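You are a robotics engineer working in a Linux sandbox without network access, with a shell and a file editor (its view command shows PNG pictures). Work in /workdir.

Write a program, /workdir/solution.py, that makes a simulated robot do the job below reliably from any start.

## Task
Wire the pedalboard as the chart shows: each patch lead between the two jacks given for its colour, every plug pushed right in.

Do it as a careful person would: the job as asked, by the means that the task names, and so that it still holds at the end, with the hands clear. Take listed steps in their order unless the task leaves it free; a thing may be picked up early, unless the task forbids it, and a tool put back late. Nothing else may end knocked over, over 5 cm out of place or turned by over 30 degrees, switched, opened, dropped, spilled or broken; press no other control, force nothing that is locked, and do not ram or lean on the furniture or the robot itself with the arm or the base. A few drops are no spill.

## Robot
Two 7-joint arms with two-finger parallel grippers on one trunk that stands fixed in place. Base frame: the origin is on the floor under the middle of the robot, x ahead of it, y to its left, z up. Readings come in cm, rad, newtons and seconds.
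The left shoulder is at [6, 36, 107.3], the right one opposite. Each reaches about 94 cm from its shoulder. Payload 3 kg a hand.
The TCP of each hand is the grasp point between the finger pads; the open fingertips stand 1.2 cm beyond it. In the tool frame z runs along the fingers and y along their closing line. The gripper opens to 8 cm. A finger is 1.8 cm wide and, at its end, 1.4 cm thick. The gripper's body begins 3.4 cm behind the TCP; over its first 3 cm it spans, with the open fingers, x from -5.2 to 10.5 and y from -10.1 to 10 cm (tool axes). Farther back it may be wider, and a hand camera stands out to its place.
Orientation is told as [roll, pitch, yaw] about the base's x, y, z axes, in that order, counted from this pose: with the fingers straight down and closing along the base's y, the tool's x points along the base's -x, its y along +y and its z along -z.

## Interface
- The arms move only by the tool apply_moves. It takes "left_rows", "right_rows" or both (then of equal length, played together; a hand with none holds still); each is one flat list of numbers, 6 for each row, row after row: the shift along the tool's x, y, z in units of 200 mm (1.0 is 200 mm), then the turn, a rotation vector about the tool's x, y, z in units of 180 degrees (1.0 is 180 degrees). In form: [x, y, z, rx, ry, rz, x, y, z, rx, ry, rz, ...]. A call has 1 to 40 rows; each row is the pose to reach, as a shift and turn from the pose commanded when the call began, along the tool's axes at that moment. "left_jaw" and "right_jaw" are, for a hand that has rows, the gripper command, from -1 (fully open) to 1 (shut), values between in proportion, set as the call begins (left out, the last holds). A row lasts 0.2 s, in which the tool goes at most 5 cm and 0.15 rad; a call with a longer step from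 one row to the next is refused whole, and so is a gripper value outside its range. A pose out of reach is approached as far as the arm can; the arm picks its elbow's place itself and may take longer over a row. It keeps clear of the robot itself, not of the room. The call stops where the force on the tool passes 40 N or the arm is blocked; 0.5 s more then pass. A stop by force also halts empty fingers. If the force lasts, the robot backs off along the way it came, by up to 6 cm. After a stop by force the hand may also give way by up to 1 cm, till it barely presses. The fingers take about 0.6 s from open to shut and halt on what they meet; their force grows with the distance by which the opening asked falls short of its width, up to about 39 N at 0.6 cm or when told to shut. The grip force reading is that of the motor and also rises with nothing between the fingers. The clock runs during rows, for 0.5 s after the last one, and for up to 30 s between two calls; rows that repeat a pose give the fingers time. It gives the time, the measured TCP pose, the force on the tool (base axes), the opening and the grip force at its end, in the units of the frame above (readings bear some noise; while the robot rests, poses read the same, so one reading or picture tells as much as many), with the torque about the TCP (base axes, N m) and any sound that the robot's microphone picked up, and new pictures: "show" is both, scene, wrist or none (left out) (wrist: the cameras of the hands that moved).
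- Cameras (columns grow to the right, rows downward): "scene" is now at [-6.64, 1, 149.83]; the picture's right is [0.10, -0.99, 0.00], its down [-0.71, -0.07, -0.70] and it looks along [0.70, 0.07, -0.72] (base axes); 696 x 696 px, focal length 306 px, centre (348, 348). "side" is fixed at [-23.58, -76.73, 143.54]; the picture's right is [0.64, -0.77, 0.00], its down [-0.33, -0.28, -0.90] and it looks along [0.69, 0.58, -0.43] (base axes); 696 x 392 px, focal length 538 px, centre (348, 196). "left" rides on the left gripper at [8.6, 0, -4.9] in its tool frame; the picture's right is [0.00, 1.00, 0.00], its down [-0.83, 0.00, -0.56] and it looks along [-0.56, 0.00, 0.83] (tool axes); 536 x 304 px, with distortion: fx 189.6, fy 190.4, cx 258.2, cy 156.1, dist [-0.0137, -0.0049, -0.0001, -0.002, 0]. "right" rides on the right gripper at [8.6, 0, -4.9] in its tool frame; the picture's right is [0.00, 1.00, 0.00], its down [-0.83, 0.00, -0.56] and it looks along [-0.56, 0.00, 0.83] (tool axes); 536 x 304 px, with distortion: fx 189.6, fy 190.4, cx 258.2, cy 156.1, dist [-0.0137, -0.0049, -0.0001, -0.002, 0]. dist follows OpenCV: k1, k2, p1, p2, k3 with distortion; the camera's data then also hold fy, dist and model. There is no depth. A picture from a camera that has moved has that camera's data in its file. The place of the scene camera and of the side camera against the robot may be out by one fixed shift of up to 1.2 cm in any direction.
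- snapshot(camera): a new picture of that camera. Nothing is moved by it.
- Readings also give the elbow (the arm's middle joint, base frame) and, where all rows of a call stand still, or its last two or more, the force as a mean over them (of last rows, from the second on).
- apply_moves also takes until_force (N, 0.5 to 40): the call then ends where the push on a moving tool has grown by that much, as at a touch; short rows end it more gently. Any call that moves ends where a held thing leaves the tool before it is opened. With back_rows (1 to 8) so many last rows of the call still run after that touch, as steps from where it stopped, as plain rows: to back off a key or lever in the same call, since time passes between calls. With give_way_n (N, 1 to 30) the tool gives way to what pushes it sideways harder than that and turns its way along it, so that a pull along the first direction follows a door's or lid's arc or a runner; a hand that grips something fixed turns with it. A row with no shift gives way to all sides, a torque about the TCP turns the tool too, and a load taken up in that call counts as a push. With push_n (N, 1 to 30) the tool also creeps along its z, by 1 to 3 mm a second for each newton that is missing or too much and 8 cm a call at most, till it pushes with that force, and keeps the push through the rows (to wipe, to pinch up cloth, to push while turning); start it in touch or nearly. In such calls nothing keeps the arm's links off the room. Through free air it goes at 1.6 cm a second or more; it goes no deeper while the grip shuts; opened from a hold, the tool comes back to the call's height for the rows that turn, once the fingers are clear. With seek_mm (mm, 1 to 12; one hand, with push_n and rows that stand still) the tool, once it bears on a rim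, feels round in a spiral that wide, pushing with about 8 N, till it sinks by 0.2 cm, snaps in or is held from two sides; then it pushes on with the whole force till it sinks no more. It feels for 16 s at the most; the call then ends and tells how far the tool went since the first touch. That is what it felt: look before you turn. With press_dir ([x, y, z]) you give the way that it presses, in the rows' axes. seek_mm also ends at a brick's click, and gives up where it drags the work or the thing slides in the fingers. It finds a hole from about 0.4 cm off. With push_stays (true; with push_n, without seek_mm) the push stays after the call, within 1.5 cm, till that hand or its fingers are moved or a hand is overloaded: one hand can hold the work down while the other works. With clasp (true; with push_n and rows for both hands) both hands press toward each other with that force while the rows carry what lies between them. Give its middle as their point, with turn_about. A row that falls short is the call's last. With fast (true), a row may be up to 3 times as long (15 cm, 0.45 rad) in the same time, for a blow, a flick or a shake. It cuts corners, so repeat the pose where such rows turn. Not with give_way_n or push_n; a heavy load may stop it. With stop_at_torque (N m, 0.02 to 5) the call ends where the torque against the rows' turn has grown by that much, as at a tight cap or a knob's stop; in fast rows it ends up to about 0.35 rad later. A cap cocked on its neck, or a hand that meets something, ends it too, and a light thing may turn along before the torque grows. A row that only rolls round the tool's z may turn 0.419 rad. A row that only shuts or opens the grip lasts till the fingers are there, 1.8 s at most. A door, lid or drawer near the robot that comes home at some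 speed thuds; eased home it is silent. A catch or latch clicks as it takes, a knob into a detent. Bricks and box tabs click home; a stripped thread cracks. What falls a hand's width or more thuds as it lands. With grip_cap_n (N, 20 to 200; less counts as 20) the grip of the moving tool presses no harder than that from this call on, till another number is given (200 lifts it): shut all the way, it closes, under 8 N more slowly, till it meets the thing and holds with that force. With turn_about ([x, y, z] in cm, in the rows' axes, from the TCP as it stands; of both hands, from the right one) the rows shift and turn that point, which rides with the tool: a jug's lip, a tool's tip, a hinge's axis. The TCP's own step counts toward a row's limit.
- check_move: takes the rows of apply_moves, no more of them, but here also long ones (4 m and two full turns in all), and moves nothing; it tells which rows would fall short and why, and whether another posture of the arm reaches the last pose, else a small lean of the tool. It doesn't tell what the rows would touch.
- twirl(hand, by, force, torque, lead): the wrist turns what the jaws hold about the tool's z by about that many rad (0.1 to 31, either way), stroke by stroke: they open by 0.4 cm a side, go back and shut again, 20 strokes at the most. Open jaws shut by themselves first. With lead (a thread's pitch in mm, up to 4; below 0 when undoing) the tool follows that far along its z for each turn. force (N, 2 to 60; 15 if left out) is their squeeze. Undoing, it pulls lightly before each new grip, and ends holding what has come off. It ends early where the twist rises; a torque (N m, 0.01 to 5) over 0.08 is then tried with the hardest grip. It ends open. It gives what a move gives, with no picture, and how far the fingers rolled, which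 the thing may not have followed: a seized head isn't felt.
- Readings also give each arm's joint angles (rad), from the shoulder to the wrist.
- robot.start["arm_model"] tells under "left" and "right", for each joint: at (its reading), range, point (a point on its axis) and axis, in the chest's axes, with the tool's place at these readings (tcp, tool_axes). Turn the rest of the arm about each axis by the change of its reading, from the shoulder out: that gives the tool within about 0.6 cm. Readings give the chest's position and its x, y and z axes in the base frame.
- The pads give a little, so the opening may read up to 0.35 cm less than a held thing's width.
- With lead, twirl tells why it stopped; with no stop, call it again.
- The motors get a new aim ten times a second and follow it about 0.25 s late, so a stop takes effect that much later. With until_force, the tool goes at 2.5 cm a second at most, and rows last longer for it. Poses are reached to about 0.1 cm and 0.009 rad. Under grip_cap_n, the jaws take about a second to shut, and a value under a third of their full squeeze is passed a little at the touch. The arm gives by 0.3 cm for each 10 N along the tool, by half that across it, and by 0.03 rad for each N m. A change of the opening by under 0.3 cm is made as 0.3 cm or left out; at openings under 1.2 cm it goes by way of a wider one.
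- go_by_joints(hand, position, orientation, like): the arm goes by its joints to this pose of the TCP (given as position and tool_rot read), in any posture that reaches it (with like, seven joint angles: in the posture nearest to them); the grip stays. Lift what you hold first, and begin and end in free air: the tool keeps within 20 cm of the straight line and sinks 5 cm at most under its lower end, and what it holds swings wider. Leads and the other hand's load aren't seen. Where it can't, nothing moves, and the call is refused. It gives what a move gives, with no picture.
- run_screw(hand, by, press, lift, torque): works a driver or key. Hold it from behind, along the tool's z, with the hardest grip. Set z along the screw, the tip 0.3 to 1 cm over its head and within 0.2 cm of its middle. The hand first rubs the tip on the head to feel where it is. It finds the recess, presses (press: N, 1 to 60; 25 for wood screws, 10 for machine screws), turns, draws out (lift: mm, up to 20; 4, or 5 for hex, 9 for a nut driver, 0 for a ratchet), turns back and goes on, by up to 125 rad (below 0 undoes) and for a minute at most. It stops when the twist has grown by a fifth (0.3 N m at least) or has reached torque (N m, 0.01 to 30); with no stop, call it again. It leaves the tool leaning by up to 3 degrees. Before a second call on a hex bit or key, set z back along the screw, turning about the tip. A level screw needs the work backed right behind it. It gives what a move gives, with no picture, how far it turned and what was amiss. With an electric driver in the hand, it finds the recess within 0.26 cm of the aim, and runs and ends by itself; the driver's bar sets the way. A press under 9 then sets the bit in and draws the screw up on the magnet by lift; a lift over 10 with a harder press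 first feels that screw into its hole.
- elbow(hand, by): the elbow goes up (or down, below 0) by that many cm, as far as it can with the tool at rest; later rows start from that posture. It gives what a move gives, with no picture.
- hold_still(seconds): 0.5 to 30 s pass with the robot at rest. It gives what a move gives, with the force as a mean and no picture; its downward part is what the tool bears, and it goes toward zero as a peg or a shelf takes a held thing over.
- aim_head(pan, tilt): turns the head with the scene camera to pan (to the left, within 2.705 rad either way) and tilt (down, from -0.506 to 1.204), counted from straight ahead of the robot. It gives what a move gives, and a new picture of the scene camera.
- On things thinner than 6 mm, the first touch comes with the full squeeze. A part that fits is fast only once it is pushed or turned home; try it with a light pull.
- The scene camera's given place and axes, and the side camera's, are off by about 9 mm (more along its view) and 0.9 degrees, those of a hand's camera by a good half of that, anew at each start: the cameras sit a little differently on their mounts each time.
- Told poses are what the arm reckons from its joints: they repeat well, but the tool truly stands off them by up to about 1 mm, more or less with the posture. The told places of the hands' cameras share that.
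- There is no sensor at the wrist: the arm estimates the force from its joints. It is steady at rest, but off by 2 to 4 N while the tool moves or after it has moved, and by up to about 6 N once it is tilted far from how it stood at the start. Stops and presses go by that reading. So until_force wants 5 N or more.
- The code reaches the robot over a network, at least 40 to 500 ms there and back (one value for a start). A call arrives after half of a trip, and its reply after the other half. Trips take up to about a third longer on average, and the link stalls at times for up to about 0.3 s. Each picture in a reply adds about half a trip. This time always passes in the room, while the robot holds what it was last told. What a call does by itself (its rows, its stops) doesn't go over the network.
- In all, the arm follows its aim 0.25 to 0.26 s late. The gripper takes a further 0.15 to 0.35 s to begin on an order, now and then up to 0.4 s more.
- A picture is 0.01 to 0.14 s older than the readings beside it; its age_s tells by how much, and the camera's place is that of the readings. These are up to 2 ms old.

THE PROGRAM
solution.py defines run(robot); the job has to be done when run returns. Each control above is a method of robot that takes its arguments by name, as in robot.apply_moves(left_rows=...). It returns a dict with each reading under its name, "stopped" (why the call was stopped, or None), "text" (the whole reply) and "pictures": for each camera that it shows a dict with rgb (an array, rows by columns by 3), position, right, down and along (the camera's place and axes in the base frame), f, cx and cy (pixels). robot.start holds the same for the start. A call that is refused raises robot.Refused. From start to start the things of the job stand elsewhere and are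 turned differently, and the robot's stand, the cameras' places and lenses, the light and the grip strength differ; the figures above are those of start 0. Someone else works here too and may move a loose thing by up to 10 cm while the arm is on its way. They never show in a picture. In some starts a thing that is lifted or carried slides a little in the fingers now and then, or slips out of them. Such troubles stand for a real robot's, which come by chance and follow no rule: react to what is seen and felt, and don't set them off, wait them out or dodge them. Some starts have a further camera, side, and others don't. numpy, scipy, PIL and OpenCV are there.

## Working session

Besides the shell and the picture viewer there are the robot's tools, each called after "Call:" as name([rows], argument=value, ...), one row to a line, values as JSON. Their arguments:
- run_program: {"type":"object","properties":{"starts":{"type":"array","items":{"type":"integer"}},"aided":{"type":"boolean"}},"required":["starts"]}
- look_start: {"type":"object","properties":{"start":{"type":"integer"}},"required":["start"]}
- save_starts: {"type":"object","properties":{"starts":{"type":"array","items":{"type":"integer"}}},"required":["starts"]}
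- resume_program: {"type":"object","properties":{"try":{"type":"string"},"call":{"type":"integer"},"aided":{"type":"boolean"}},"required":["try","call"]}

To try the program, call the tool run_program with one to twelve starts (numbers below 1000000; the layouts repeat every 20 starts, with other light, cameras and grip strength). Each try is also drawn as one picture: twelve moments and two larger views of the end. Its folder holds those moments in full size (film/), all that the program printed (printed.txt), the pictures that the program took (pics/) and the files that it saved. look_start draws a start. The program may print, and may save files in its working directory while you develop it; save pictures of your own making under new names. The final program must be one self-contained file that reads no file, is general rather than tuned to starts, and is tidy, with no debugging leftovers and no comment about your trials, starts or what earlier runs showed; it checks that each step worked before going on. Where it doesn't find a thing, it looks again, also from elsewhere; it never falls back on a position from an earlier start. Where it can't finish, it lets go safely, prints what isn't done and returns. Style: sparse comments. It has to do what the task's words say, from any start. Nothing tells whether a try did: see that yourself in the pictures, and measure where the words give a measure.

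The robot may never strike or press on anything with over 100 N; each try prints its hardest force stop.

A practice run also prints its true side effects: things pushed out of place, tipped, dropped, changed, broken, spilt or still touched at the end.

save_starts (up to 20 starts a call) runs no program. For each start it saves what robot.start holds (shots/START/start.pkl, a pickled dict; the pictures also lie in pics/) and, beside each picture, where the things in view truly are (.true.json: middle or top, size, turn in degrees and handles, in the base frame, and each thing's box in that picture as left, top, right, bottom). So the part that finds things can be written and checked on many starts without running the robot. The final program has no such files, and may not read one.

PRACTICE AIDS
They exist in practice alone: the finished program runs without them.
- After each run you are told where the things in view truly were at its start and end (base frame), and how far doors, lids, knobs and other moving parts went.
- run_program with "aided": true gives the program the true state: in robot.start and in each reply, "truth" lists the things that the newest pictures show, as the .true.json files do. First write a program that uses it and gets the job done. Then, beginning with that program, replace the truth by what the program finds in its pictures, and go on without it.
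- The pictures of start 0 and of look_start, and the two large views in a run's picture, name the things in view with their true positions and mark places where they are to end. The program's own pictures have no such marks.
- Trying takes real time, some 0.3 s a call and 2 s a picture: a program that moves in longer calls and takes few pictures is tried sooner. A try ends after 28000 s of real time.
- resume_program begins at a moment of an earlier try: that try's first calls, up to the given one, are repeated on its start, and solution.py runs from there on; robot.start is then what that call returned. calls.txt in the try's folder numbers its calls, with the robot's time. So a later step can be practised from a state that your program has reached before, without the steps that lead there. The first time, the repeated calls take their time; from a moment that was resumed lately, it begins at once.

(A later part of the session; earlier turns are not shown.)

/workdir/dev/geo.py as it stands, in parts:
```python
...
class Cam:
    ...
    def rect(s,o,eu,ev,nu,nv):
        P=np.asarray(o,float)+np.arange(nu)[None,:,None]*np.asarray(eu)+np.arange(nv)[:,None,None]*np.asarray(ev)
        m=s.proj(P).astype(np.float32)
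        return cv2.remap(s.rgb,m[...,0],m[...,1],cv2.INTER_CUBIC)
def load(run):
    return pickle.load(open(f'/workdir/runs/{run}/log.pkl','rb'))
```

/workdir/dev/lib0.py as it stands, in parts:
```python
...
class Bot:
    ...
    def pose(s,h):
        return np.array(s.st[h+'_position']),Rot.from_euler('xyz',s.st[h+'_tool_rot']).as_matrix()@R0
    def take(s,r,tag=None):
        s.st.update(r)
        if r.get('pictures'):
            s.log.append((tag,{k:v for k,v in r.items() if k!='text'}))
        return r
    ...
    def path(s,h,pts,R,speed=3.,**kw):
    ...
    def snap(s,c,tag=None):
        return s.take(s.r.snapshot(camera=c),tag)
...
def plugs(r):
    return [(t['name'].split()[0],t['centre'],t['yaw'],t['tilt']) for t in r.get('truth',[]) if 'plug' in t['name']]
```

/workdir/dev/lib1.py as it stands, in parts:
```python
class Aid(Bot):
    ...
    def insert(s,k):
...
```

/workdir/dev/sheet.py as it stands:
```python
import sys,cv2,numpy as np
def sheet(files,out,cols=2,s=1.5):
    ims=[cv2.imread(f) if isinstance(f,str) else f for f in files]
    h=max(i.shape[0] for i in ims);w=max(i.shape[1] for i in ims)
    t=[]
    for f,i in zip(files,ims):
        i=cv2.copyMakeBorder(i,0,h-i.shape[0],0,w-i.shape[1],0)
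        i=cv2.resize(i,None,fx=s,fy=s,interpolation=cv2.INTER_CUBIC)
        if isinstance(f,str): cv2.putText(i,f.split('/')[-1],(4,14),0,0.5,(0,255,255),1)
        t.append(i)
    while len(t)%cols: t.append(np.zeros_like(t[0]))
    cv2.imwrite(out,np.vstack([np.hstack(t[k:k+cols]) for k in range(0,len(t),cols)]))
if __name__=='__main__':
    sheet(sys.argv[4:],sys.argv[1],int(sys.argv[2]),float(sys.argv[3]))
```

View /workdir/v/a.png

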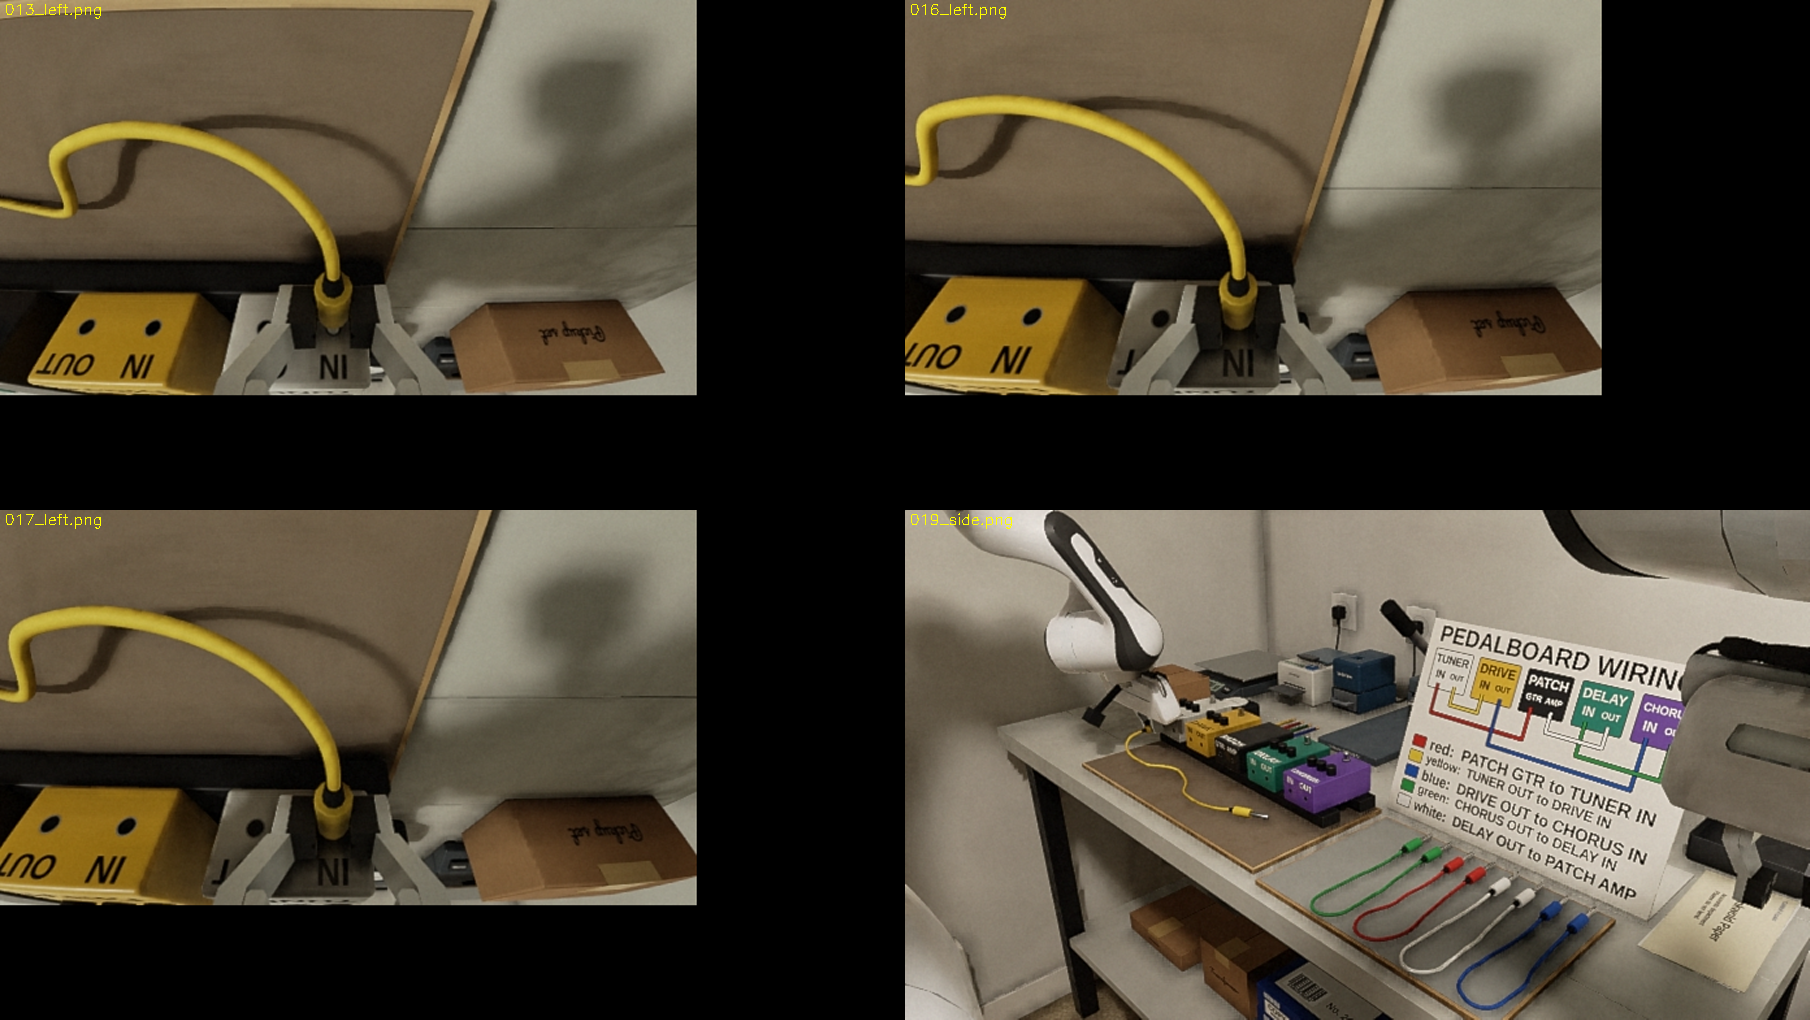

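```bash
cd /workdir; cat > dev/facex.py <<'EOF'
import sys,json,glob;sys.path.insert(0,'/workdir/dev')
from geo import *
def pic(f):
    d=json.load(open(f[:-4]+'.json'));d=d.get('camera',d) if isinstance(d.get('camera'),dict) else d
    d['rgb']=cv2.imread(f)[...,::-1].copy();return d
def find(c,P):
    n=101;s=0.03
    im=c.rect(P+[0,50*s,50*s],[0,-s,0],[0,0,-s],n,n).astype(np.float32).sum(2)
    yy,xx=np.mgrid[-17:18,-17:18]*s;r=np.hypot(xx,yy)
    t=np.clip((r-0.30)/0.08,0,1).astype(np.float32)
    m=cv2.matchTemplate(im,t,cv2.TM_CCOEFF_NORMED,mask=(r<0.48).astype(np.float32))
    m[~np.isfinite(m)]=0
    j,i=np.unravel_index(m.argmax(),m.shape)
    return P+[0,(33-i)*s,(33-j)*s],m.max()
if __name__=='__main__':
  for f in sys.argv[1:]:
    c=Cam(pic(f));print(f,c.p)
    for x in (67.4,68.0,68.6):
        print(x,[ (np.round(q[1:],2).tolist(),round(float(s),2)) for q,s in (find(c,np.array([x,y,80.1])) for y in (50.2,44.3,40.7))])
EOF
cat runs/016_start3/pics/016_left.json | head -c 600; echo; python dev/facex.py runs/015_start3/pics/013_left.png runs/016_start3/pics/016_left.png runs/017_start3/pics/017_left.png
```

```text
{"position": [56.88, 54.22, 83.77], "right": [0.0067, 1.0, 0.0033], "down": [0.6644, -0.0069, 0.7473], "along": [0.7473, -0.0028, -0.6645], "f": 189.6, "cx": 258.2, "cy": 156.1, "fy": 190.4, "dist": [-0.0137, -0.0049, -0.0001, -0.002, 0], "model": "radial", "age_s": 0.11}
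runs/015_start3/pics/013_left.png [53.23 53.88 83.69]
67.4 [([49.99, 80.01], 0.55), ([44.12, 80.13], 0.96), ([40.49, 80.13], 0.95)]
68.0 [([49.78, 79.86], 0.55), ([43.73, 79.98], 0.93), ([39.92, 79.98], 0.92)]
68.6 [([49.6, 79.68], 0.56), ([43.31, 79.83], 0.89), ([40.34, 80.43], 0.57)]
runs/016_start3/pics/016_left.png [56.88 54.22 83.77]
67.4 [([50.92, 80.61], 0.96), ([44.75, 80.91], 0.29), ([40.34, 79.23], 0.48)]
68.0 [([50.71, 80.43], 0.95), ([45.05, 80.37], 0.98), ([41.51, 80.34], 0.96)]
68.6 [([50.53, 80.25], 0.92), ([44.57, 80.19], 0.96), ([40.82, 80.16], 0.93)]
runs/017_start3/pics/017_left.png [56.87 53.89 83.66]
67.4 [([50.56, 80.61], 0.97), ([45.2, 80.55], 0.98), ([41.69, 80.52], 0.55)]
68.0 [([50.38, 80.43], 0.95), ([44.72, 80.37], 0.98), ([41.15, 80.34], 0.97)]
68.6 [([50.2, 80.25], 0.9), ([44.21, 80.19], 0.95), ([40.46, 80.16], 0.93)]
```

```bash
cd /workdir; cat > dev/e14.py <<'EOF'
def run(robot):
    h='left';b=Bot(robot);j=np.array([67,53.8,81.18])
    def rel(ds,rots=None,**kw):
        Rc=b.pose(h)[1];rots=rots or [(0,0,0)]*len(ds)
        rows=[float(v) for d,w in zip(ds,rots) for v in np.r_[Rc.T@np.array(d,float)/20,Rc.T@np.array(w,float)/180]]
        r=b.take(robot.apply_moves(left_rows=rows,**kw))
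        print(f"{r['clock']:.1f}",np.round(np.array(r['left_position'])-j,2),r['left_tool_rot'],r['left_wrist_force'],r['left_grip_width'],r.get('heard') or '',(r['stopped'] or ''))
        return r
    rel([(0.4*k,0,0.01*k) for k in (1,2,3)])
    rel([(0.25*k,0,0.04*k) for k in (1,2,3)])
    for k in range(4):
        a=[5,10,5,0,-5,-10,-5,0]*2
        r=rel([(0.15*(i+1)/16,0.84*np.sin(np.radians(-v)),0) for i,v in enumerate(a)],[(v,0,0) for v in a])
    r=b.snap('left');print([(p,y,t) for c,p,y,t in plugs(r) if c=='yellow' and p[2]>78])
EOF
cat dev/lib0.py dev/lib1.py dev/e14.py > solution.py
```

```text
(no output)
```

Call:
resume_program(try="015_start3", call=10, aided=true)

```text
start 3: the program ran to its end; ended at 40 s after 7 calls; force stops 0; side effects: rig yellow lead b is still touched; picture: runs/018_start3/film.png
truly, at the start (base frame, cm): red patch lead middle [61.7, -12.5, 76.2]; red jack plug middle [73.7, -10.8, 76.6], turned -90.0 degrees; red jack plug middle [73.7, -14.2, 76.6], turned -90.0 degrees; yellow patch lead middle [61.7, 1.9, 76.2]; yellow jack plug middle [73.7, 3.6, 76.6], turned -90.0 degrees; yellow jack plug middle [73.7, 0.2, 76.6], turned -90.0 degrees; blue patch lead middle [61.7, -26.9, 76.2]; blue jack plug middle [73.7, -25.2, 76.6], turned -90.0 degrees; blue jack plug middle [73.7, -28.6, 76.6], turned -90.0 degrees; green patch lead middle [61.7, -5.3, 76.2]; green jack plug middle [73.7, -3.6, 76.6], turned -90.0 degrees; green jack plug middle [73.7, -7.0, 76.6], turned -90.0 degrees; white patch lead middle [61.7, -19.7, 76.2]; white jack plug middle [73.7, -18.0, 76.6], turned -90.0 degrees; white jack plug middle [73.7, -21.4, 76.6], turned -90.0 degrees; pedalboard middle [72.8, 33.0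, 80.1], turned -90.0 degrees
truly, at the end (base frame, cm): red patch lead middle [61.7, -12.5, 76.2]; red jack plug middle [73.7, -10.8, 76.6], turned -90.0 degrees; red jack plug middle [73.7, -14.2, 76.6], turned -90.0 degrees; yellow patch lead middle [60.5, 39.8, 77.3]; yellow jack plug middle [62.6, 20.1, 76.6], turned -159.0 degrees; yellow jack plug middle [66.3, 53.8, 80.3], turned -90.0 degrees; blue patch lead middle [61.7, -26.9, 76.2]; blue jack plug middle [73.7, -25.2, 76.6], turned -90.0 degrees; blue jack plug middle [73.7, -28.7, 76.6], turned -90.0 degrees; green patch lead middle [61.7, -5.3, 76.2]; green jack plug middle [73.7, -3.6, 76.6], turned -90.0 degrees; green jack plug middle [73.7, -7.0, 76.6], turned -90.0 degrees; white patch lead middle [61.7, -19.7, 76.2]; white jack plug middle [73.7, -18.0, 76.6], turned -90.0 degrees; white jack plug middle [73.7, -21.4, 76.6], turned -90.0 degrees; wiring board middle [66.6, 33.0, 75.4], turned -90.0 degrees
23.4 [-3.17  0.03 -0.06] [0.003, -0.258, 0.002] [-6.2, -0.1, 2.3] 1.27  
24.6 [-2.79  0.05 -0.01] [0.002, -0.253, 0.0] [-16.3, -2.0, 3.3] 1.27  
28.5 [-2.46  0.03 -0.02] [-0.003, -0.251, 0.003] [-9.2, -0.9, 1.2] 1.27  
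32.3 [-2.22  0.03 -0.03] [-0.003, -0.253, 0.005] [-6.6, 0.8, -1.5] 1.27  
36.2 [-2.01  0.06 -0.03] [0.0, -0.251, 0.003] [-7.4, -0.6, -0.9] 1.27  
40.1 [-1.87  0.04 -0.03] [0.0, -0.253, 0.003] [-4.5, 0.6, -3.1] 1.27  
[([66.3, 53.8, 80.3], -90.0, 90)]
```

```bash
cd /workdir; python dev/facex.py $(ls runs/018_start3/pics/*_left.png | tail -1)
```

```text
runs/018_start3/pics/024_left.png [55.6  53.87 83.79]
67.4 [([50.17, 80.19], 0.9), ([44.24, 80.16], 0.96), ([40.58, 80.16], 0.96)]
68.0 [([49.99, 79.98], 0.84), ([43.73, 79.98], 0.91), ([39.92, 79.98], 0.92)]
68.6 [([49.78, 79.8], 0.77), ([43.31, 79.8], 0.78), ([40.04, 79.11], 0.35)]
```

```bash
cd /workdir; python - <<'EOF'
s=open('dev/e14.py').read()
a=s.index("    rel([(0.4*k");z=s.index("    r=b.snap")
s=s[:a]+"""    rel([(0.45*k,0,0.01*k) for k in (1,2,3)])
    for k in range(4):
        a=[4,8,0,-8,-8,0,8,8,0,-8,-4,0]
        r=rel([(0.6*min(1,(i+1)/9),0.84*np.sin(np.radians(-v)),0.01) for i,v in enumerate(a)],[(v,0,0) for v in a])
        if r.get('heard'): break
    rel([(0.2,0,0),(0.4,0,0)])
"""+s[z:]
open('dev/e14.py','w').write(s)
EOF
cat dev/lib0.py dev/lib1.py dev/e14.py > solution.py
```

```text
(no output)
```

Call:
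resume_program(try="015_start3", call=10, aided=true)

```text
start 3: the program ran to its end; ended at 37 s after 7 calls; force stops 0; side effects: rig yellow lead b is still touched; picture: runs/019_start3/film.png
truly, at the start (base frame, cm): red patch lead middle [61.7, -12.5, 76.2]; red jack plug middle [73.7, -10.8, 76.6], turned -90.0 degrees; red jack plug middle [73.7, -14.2, 76.6], turned -90.0 degrees; yellow patch lead middle [61.7, 1.9, 76.2]; yellow jack plug middle [73.7, 3.6, 76.6], turned -90.0 degrees; yellow jack plug middle [73.7, 0.2, 76.6], turned -90.0 degrees; blue patch lead middle [61.7, -26.9, 76.2]; blue jack plug middle [73.7, -25.2, 76.6], turned -90.0 degrees; blue jack plug middle [73.7, -28.6, 76.6], turned -90.0 degrees; green patch lead middle [61.7, -5.3, 76.2]; green jack plug middle [73.7, -3.6, 76.6], turned -90.0 degrees; green jack plug middle [73.7, -7.0, 76.6], turned -90.0 degrees; white patch lead middle [61.7, -19.7, 76.2]; white jack plug middle [73.7, -18.0, 76.6], turned -90.0 degrees; white jack plug middle [73.7, -21.4, 76.6], turned -90.0 degrees; pedalboard middle [72.8, 33.0, 80.1], turned -90.0 degrees
truly, at the end (base frame, cm): red patch lead middle [61.7, -12.5, 76.2]; red jack plug middle [73.7, -10.8, 76.6], turned -90.0 degrees; red jack plug middle [73.7, -14.2, 76.6], turned -90.0 degrees; yellow patch lead middle [61.0, 39.9, 77.3]; yellow jack plug middle [62.7, 20.1, 76.6], turned -159.0 degrees; yellow jack plug middle [67.6, 53.9, 80.3], turned -90.0 degrees; blue patch lead middle [61.7, -26.9, 76.2]; blue jack plug middle [73.7, -25.2, 76.6], turned -90.0 degrees; blue jack plug middle [73.7, -28.7, 76.6], turned -90.0 degrees; green patch lead middle [61.7, -5.3, 76.2]; green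 jack plug middle [73.7, -3.6, 76.6], turned -90.0 degrees; green jack plug middle [73.7, -7.0, 76.6], turned -90.0 degrees; white patch lead middle [61.7, -19.7, 76.2]; white jack plug middle [73.7, -18.0, 76.6], turned -90.0 degrees; white jack plug middle [73.7, -21.4, 76.6], turned -90.0 degrees; label cassette middle [87.0, 57.0, 77.4], turned -90.0 degrees
23.4 [-3.07  0.03 -0.06] [0.003, -0.258, 0.002] [-6.1, -0.5, 2.5] 1.27  
26.4 [-2.67  0.04 -0.09] [0.002, -0.253, 0.005] [-11.7, -1.4, 1.3] 1.27  
29.5 [-2.16  0.04 -0.09] [-0.005, -0.25, 0.005] [-13.5, -1.0, 1.1] 1.27  
32.6 [-1.54  0.1  -0.08] [-0.002, -0.25, 0.0] [-13.5, 0.5, 1.6] 1.27  
35.6 [-0.95  0.13 -0.1 ] [-0.001, -0.248, 0.002] [-12.9, -0.7, 0.3] 1.27 snap 
36.7 [-0.59  0.14 -0.05] [-0.002, -0.25, 0.0] [-14.5, -0.3, 0.6] 1.27  
[([67.6, 53.9, 80.3], -90.0, 90)]
```

```bash
cd /workdir; python dev/facex.py $(ls runs/019_start3/pics/*_left.png | tail -1)
```

```text
runs/019_start3/pics/024_left.png [56.86 54.01 83.79]
67.4 [([50.53, 80.4], 0.96), ([44.87, 80.37], 0.98), ([41.36, 80.34], 0.97)]
68.0 [([50.32, 80.22], 0.92), ([44.36, 80.19], 0.96), ([40.64, 80.16], 0.94)]
68.6 [([50.11, 80.01], 0.85), ([43.85, 79.98], 0.9), ([39.92, 79.98], 0.88)]
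```

```bash
cd /workdir; python -c "
import sys,cv2,numpy as np
sys.path.insert(0,'dev')
from sheet import sheet
a=[cv2.imread(f'shots/{s}/pics/000_{h}.png')[190:304,120:420] for s,h in ((0,'left'),(0,'right'),(5,'left'),(9,'right'))]
a+=[cv2.imread(f)[190:304,120:420] for f in ('runs/010_start3/pics/005_left.png','runs/010_start13/pics/011_left.png')]
sheet(a,'v/a.png',2,3.2)"
```

```text
(no output)
```

View /workdir/v/a.png

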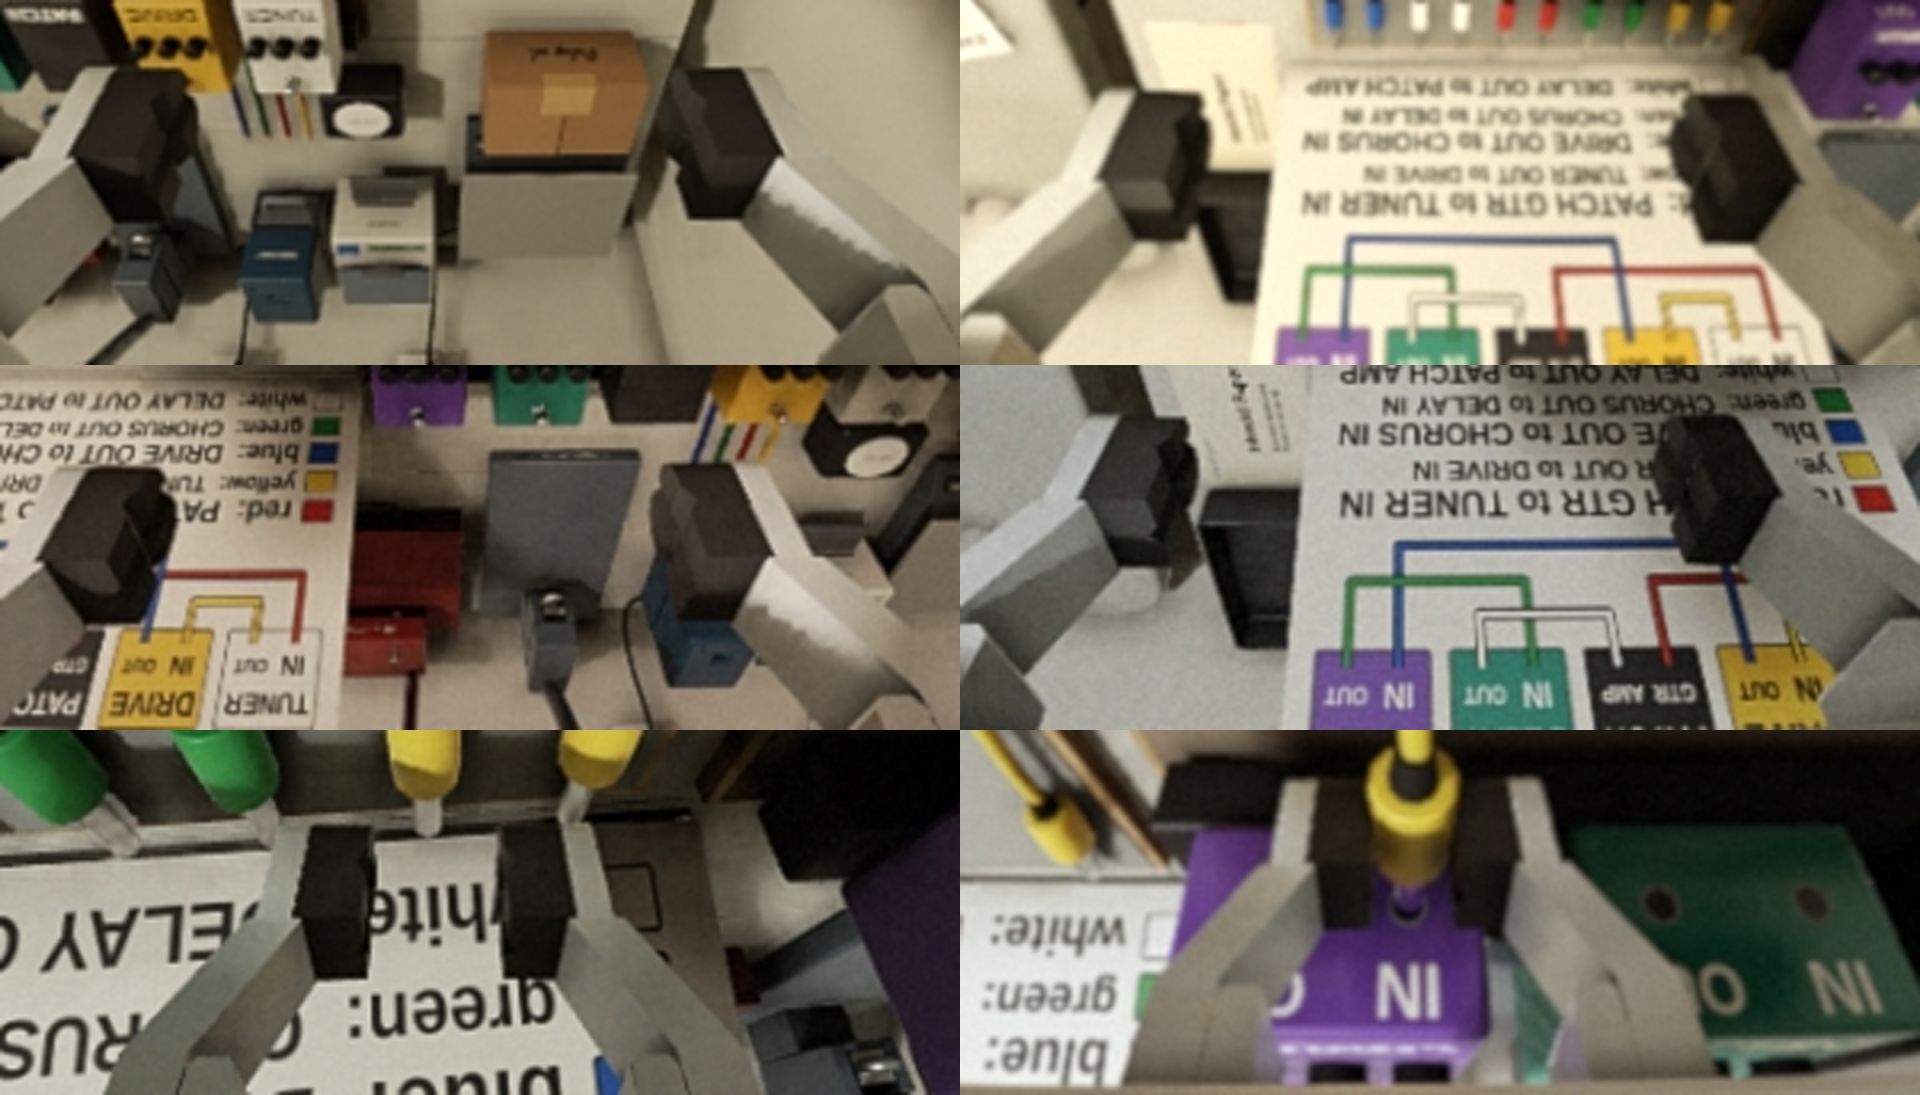

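```bash
cd /workdir; ls; ls dev runs shots; cat dev/lib0.py dev/lib1.py dev/geo.py
```

```text
__pycache__
dev
pics
runs
shots
solution.py
start0
v
dev:
e1.py
e10.py
e11.py
e12.py
e13.py
e14.py
e2.py
e3.py
e4.py
e5.py
e6.py
e7.py
e8.py
e9.py
facex.py
geo.py
kin.py
lib0.py
lib1.py
prof.py
sheet.py
t1.py
t2.py

runs:
002_start1
003_start3
004_start3
005_start3
006_start3
007_start1
007_start13
007_start3
008_start3
009_start3
010_start13
010_start14
010_start3
010_start7
011_start13
011_start14
011_start3
011_start7
012_start0
012_start1
012_start12
012_start13
012_start15
012_start18
012_start3
012_start6
013_start0
013_start1
013_start13
013_start15
013_start18
013_start3
014_start0
014_start1
014_start13
014_start3
015_start3
016_start3
017_start3
018_start3
019_start3

shots:
0
1
10
11
12
13
14
15
16
17
18
19
2
3
4
5
6
7
8
9
import numpy as np, pickle, cv2, time
from scipy.spatial.transform import Rotation as Rot
R0=np.diag([-1.,1,-1])
def ori(tilt,yaw=0,roll=0):
    return Rot.from_euler('z',yaw,degrees=True).as_matrix()@Rot.from_euler('x',roll,degrees=True).as_matrix()@Rot.from_euler('y',-tilt,degrees=True).as_matrix()@R0
LOG=open('log.txt','w')
def log(*a): print(*a,file=LOG,flush=True)
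class Bot:
    def __init__(s,robot):
        s.r=robot;s.st=dict(robot.start);s.log=[]
    def pose(s,h):
        return np.array(s.st[h+'_position']),Rot.from_euler('xyz',s.st[h+'_tool_rot']).as_matrix()@R0
    def take(s,r,tag=None):
        s.st.update(r)
        if r.get('pictures'):
            s.log.append((tag,{k:v for k,v in r.items() if k!='text'}))
        return r
    def rows(s,h,p,R,step=4.,n=None):
        p0,Rc=s.pose(h)
        d=Rc.T@(np.array(p)-p0);w=Rot.from_matrix(Rc.T@R).as_rotvec()
        n=n or max(1,int(np.ceil(max(np.linalg.norm(d)/step,np.linalg.norm(w)/0.13))))
        return [float(v) for k in range(1,n+1) for v in np.r_[d*k/n/20,w*k/n/np.pi]]
    def move(s,h,p,R=None,jaw=None,step=4.,tag=None,hold=0,**kw):
        R=s.pose(h)[1] if R is None else R
        rows=s.rows(h,p,R,step);rows+=rows[-6:]*hold
        kw[h+'_rows']=rows
        if jaw is not None: kw[h+'_jaw']=1-jaw/4
        r=s.take(s.r.apply_moves(**kw),tag)
        log(f"{r['clock']:.1f}",tag,h,np.round(p,2),'->',r[h+'_position'],r[h+'_tool_rot'],'F',r[h+'_wrist_force'],'w',r[h+'_grip_width'],r[h+'_gripper_force'],r['stopped'],{k:v for k,v in r.items() if 'sound' in k})
        return r
    def path(s,h,pts,R,speed=3.,**kw):
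        p0,Rc=s.pose(h);P=np.array([p0]+[np.array(p,float) for p in pts])
        d=np.r_[0,np.cumsum(np.linalg.norm(np.diff(P,axis=0),axis=1))]
        n=int(np.ceil(d[-1]/speed*1.5))+1;t=np.arange(1,n+1)/n;t=t*t*(3-2*t)
        w=Rot.from_matrix(Rc.T@R).as_rotvec();rows=[]
        for u in t:
            q=np.array([np.interp(u*d[-1],d,P[:,i]) for i in range(3)])
            rows+=[float(v) for v in np.r_[Rc.T@(q-p0)/20,w*u/np.pi]]
        rows+=rows[-6:]*kw.pop('hold',0)
        r=s.take(s.r.apply_moves(**{h+'_rows':rows},**kw))
        log(f"{r['clock']:.1f}",'path',r[h+'_position'],r['stopped'],r[h+'_grip_width'])
        return r
    def grip(s,h,w,**kw):
        kw[h+'_rows']=[0.]*6*kw.pop('n',5);kw[h+'_jaw']=1-w/4
        tag=kw.pop('tag',None)
        r=s.take(s.r.apply_moves(**kw),tag)
        log(f"{r['clock']:.1f}",'grip',h,w,'->',r[h+'_position'],'F',r[h+'_wrist_force'],'w',r[h+'_grip_width'],r[h+'_gripper_force'],r['stopped'])
        return r
    def snap(s,c,tag=None):
        return s.take(s.r.snapshot(camera=c),tag)
    def save(s):
        pickle.dump(s.log,open('log.pkl','wb'))
def plugs(r):
    return [(t['name'].split()[0],t['centre'],t['yaw'],t['tilt']) for t in r.get('truth',[]) if 'plug' in t['name']]
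class Aid(Bot):
    def __init__(s,robot):
        super().__init__(robot)
        t=[x for x in robot.start['truth'] if x['name']=='pedalboard'][0]
        s.off=np.array([t['centre'][0]-72.8,t['centre'][1]-33.0,0])
        s.seen={}
    def P(s,x,y,z): return np.array([x,y,z])+s.off
    def jack(s,k): return s.P(67,33+9.5*(2-k//2)+(1.8 if k%2==0 else -1.8),80.3)
    def find(s,col,h='left',cam='scene'):
        r=s.snap(cam)
        out=[]
        cs=[np.array(t['corners']) for t in r['truth'] if t['name']==col+' patch lead']
        for c,p,yaw,tilt in plugs(r):
            if c==col:
                p=np.array(p);hd=np.nan
                if cs:
                    k=np.abs(np.linalg.norm(cs[0]-p,axis=1)-3.15);d=p-cs[0][k.argmin()]
                    if k.min()<0.4: hd=round(float(np.degrees(np.arctan2(d[1],d[0]))))
                out.append((p,hd,tilt))
        print('FIND',s.st['left_position'],col,[(np.round(p-s.off,1).tolist(),y,t) for p,y,t in out])
        return out
    def pick(s,h,pl,yaw=None,roll=0,w=2.1,back=1.25):
        p,ya,_=pl;d=np.array([np.cos(np.radians(ya)),np.sin(np.radians(ya)),0])
        yaw=ya if yaw is None else yaw
        g=p-back*d+[0,0,0.82]
        q,R=s.pose(h)
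        if q[2]<86: s.move(h,[q[0],q[1],87],R)
        s.move(h,[g[0],g[1],87],ori(15,yaw,roll),jaw=w)
        s.move(h,g+[0,0,2.5],ori(15,yaw,roll),hold=1,show='wrist',tag='over')
        s.move(h,g,ori(15,yaw,roll),step=1,until_force=8)
        return s.grip(h,0)
    def put(s,h,p,yaw=0):
        s.move(h,[p[0],p[1],80],ori(15,yaw),step=3)
        s.move(h,[p[0],p[1],77.5],ori(15,yaw),step=1,until_force=8)
        s.grip(h,2.6)
        s.move(h,[p[0],p[1],87],ori(15,yaw))
    def insert(s,k):
        j=s.jack(k)+[0,0,0.84];h='left'
        s.move(h,j+[-6,0,4],ori(15),step=3)
        s.move(h,j+[-5.4,0,0],ori(15),step=2,hold=1)
        s.move(h,j+[-5.2,0,0],ori(15),step=2,hold=1,show='wrist',tag='pre')
        r=s.move(h,j+[-0.7,0,0],ori(15),step=0.4,until_force=26);print(r.get('heard'))
        s.grip(h,2.1)
        q,R=s.pose(h)
        s.move(h,q+[-0.5,0,7],show='wrist',tag='post')
import numpy as np, cv2, pickle
from scipy.spatial.transform import Rotation as Rot
from scipy.optimize import least_squares
R0=np.diag([-1.,1,-1])
class Cam:
    def __init__(s,pic,corr=None):
        s.rgb=pic['rgb'];s.p=np.array(pic['position'],float);s.R=np.array([pic['right'],pic['down'],pic['along']],float).T
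        s.K=np.array([[pic['f'],0,pic['cx']],[0,pic.get('fy',pic['f']),pic['cy']],[0,0,1.]]);s.d=np.array(pic.get('dist',np.zeros(5)),float)
        if corr is not None:
            s.p=s.p+s.R@corr[:3];s.R=s.R@Rot.from_rotvec(corr[3:6]).as_matrix()
    def proj(s,P):
        P=np.asarray(P,float);q=(P-s.p)@s.R
        x=q[...,0]/q[...,2];y=q[...,1]/q[...,2];r=x*x+y*y;k1,k2,p1,p2,k3=s.d
        g=1+k1*r+k2*r*r+k3*r**3
        return np.stack([s.K[0,0]*(x*g+2*p1*x*y+p2*(r+2*x*x))+s.K[0,2],s.K[1,1]*(y*g+p1*(r+2*y*y)+2*p2*x*y)+s.K[1,2]],-1)
    def ray(s,uv):
        uv=np.asarray(uv,float);n=cv2.undistortPointsIter(uv.reshape(-1,1,2),s.K,s.d,None,None,(3,30,1e-9)).reshape(uv.shape)
        d=np.concatenate([n,np.ones(n.shape[:-1]+(1,))],-1)@s.R.T
        return d/np.linalg.norm(d,axis=-1,keepdims=True)
    def hit(s,uv,axis,val):
        d=s.ray(uv);return s.p+d*((val-s.p[axis])/d[...,axis])[...,None]
    def rect(s,o,eu,ev,nu,nv):
        P=np.asarray(o,float)+np.arange(nu)[None,:,None]*np.asarray(eu)+np.arange(nv)[:,None,None]*np.asarray(ev)
        m=s.proj(P).astype(np.float32)
        return cv2.remap(s.rgb,m[...,0],m[...,1],cv2.INTER_CUBIC)
def load(run):
    return pickle.load(open(f'/workdir/runs/{run}/log.pkl','rb'))
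```

```bash
cd /workdir; cat dev/e14.py dev/kin.py dev/facex.py dev/t2.py dev/sheet.py
```

```text
def run(robot):
    h='left';b=Bot(robot);j=np.array([67,53.8,81.18])
    def rel(ds,rots=None,**kw):
        Rc=b.pose(h)[1];rots=rots or [(0,0,0)]*len(ds)
        rows=[float(v) for d,w in zip(ds,rots) for v in np.r_[Rc.T@np.array(d,float)/20,Rc.T@np.array(w,float)/180]]
        r=b.take(robot.apply_moves(left_rows=rows,**kw))
        print(f"{r['clock']:.1f}",np.round(np.array(r['left_position'])-j,2),r['left_tool_rot'],r['left_wrist_force'],r['left_grip_width'],r.get('heard') or '',(r['stopped'] or ''))
        return r
    rel([(0.45*k,0,0.01*k) for k in (1,2,3)])
    for k in range(4):
        a=[4,8,0,-8,-8,0,8,8,0,-8,-4,0]
        r=rel([(0.6*min(1,(i+1)/9),0.84*np.sin(np.radians(-v)),0.01) for i,v in enumerate(a)],[(v,0,0) for v in a])
        if r.get('heard'): break
    rel([(0.2,0,0),(0.4,0,0)])
    r=b.snap('left');print([(p,y,t) for c,p,y,t in plugs(r) if c=='yellow' and p[2]>78])
import numpy as np, pickle
from scipy.spatial.transform import Rotation as Rot
from scipy.optimize import least_squares
R0=np.diag([-1.,1,-1])
def ori(tilt,yaw=0,roll=0):
    return Rot.from_euler('xyz',[roll,-tilt,yaw],degrees=True).as_matrix()@R0
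class Arm:
    def __init__(s,m):
        s.at=np.array(m['at']);s.rng=np.array(m['range']);s.pt=np.array(m['point']);s.ax=np.array(m['axis']);s.tcp=np.array(m['tcp']);s.R=np.array(m['tool_axes']).T
    def fk(s,q):
        R=np.eye(3);t=np.zeros(3)
        for i in range(7):
            r=Rot.from_rotvec(s.ax[i]*(q[i]-s.at[i])).as_matrix()
            t=t+R@(s.pt[i]-r@s.pt[i]);R=R@r
        return R@s.tcp+t+[0,0,107.3],R@s.R
    def ik(s,p,R,q0=None):
        q0=s.at if q0 is None else q0
        def f(q):
            a,b=s.fk(q);return np.r_[a-p,30*Rot.from_matrix(b@R.T).as_rotvec(),0.01*(q-q0)]
        r=least_squares(f,np.clip(q0,s.rng[:,0]+1e-3,s.rng[:,1]-1e-3),bounds=(s.rng[:,0],s.rng[:,1]))
        return r.x,np.linalg.norm(r.fun[:6])
if __name__=='__main__':
    s=pickle.load(open('shots/1/start.pkl','rb'))
    for h in ('left','right'):
        a=Arm(s['arm_model'][h])
        for tilt in (0,15,20):
            out=[]
            for y in range(-50,65,10):
                best=None;q=a.at
                for x in np.arange(40,100,1.):
                    q2,e=a.ik(np.array([x,y,77.3]),ori(tilt),q)
                    if e<0.05: best=x;q=q2
                    else: break
                out.append((y,best))
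            print(h,tilt,out)
import sys,json,glob;sys.path.insert(0,'/workdir/dev')
from geo import *
def pic(f):
    d=json.load(open(f[:-4]+'.json'));d=d.get('camera',d) if isinstance(d.get('camera'),dict) else d
    d['rgb']=cv2.imread(f)[...,::-1].copy();return d
def find(c,P):
    n=101;s=0.03
    im=c.rect(P+[0,50*s,50*s],[0,-s,0],[0,0,-s],n,n).astype(np.float32).sum(2)
    yy,xx=np.mgrid[-17:18,-17:18]*s;r=np.hypot(xx,yy)
    t=np.clip((r-0.30)/0.08,0,1).astype(np.float32)
    m=cv2.matchTemplate(im,t,cv2.TM_CCOEFF_NORMED,mask=(r<0.48).astype(np.float32))
    m[~np.isfinite(m)]=0
    j,i=np.unravel_index(m.argmax(),m.shape)
    return P+[0,(33-i)*s,(33-j)*s],m.max()
if __name__=='__main__':
  for f in sys.argv[1:]:
    c=Cam(pic(f));print(f,c.p)
    for x in (67.4,68.0,68.6):
        print(x,[ (np.round(q[1:],2).tolist(),round(float(s),2)) for q,s in (find(c,np.array([x,y,80.1])) for y in (50.2,44.3,40.7))])
import sys;sys.path.insert(0,'dev')
from geo import *
L=load('004_start3')[:7]+load('003_start3')[:6]
ys=np.array([33+9.55*(2-k//2)+(1.8 if k%2==0 else -1.8) for k in range(10)])
def find(c,P):
    n=61;s=0.03
    im=c.rect(P+[0,30*s,30*s],[0,-s,0],[0,0,-s],n,n).astype(np.float32).sum(2)
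    yy,xx=np.mgrid[-17:18,-17:18]*s;r=np.hypot(xx,yy)
    t=np.clip((r-0.30)/0.08,0,1).astype(np.float32)
    m=cv2.matchTemplate(im,t,cv2.TM_CCOEFF_NORMED,mask=(r<0.48).astype(np.float32))
    m[~np.isfinite(m)]=0
    j,i=np.unravel_index(m.argmax(),m.shape)
    return P+[0,(13-i)*s,(13-j)*s],m.max()
obs=[]
for v,(t,r) in enumerate(L):
    c=Cam(r['pictures']['left'])
    for k in range(10):
        P=np.array([67.4,ys[k],80.15]);u=c.proj(P)
        if not(5<u[0]<530 and 5<u[1]<298):continue
        Q,sc=find(c,P)
        if sc>0.8: obs.append((v,k,c.proj(Q)))
print(len(obs),np.bincount([o[0] for o in obs]))
def res(x):
    cs=[Cam(r['pictures']['left'],x[:6]) for t,r in L]
    return np.concatenate([cs[v].proj([x[6],x[8+k],x[7]])-u for v,k,u in obs])
r=least_squares(res,np.r_[np.zeros(6),67.4,80.15,ys],loss='soft_l1',f_scale=0.5)
np.set_printoptions(precision=3,suppress=True,linewidth=200)
print(r.x[:3],np.degrees(r.x[3:6]),r.x[6:]);e=r.fun.reshape(-1,2)
for v in range(len(L)):
    m=np.array([o[0]==v for o in obs]);print(v,e[m].mean(0),e[m].std(0))
import sys,cv2,numpy as np
def sheet(files,out,cols=2,s=1.5):
    ims=[cv2.imread(f) if isinstance(f,str) else f for f in files]
    h=max(i.shape[0] for i in ims);w=max(i.shape[1] for i in ims)
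    t=[]
    for f,i in zip(files,ims):
        i=cv2.copyMakeBorder(i,0,h-i.shape[0],0,w-i.shape[1],0)
        i=cv2.resize(i,None,fx=s,fy=s,interpolation=cv2.INTER_CUBIC)
        if isinstance(f,str): cv2.putText(i,f.split('/')[-1],(4,14),0,0.5,(0,255,255),1)
        t.append(i)
    while len(t)%cols: t.append(np.zeros_like(t[0]))
    cv2.imwrite(out,np.vstack([np.hstack(t[k:k+cols]) for k in range(0,len(t),cols)]))
if __name__=='__main__':
    sheet(sys.argv[4:],sys.argv[1],int(sys.argv[2]),float(sys.argv[3]))
```

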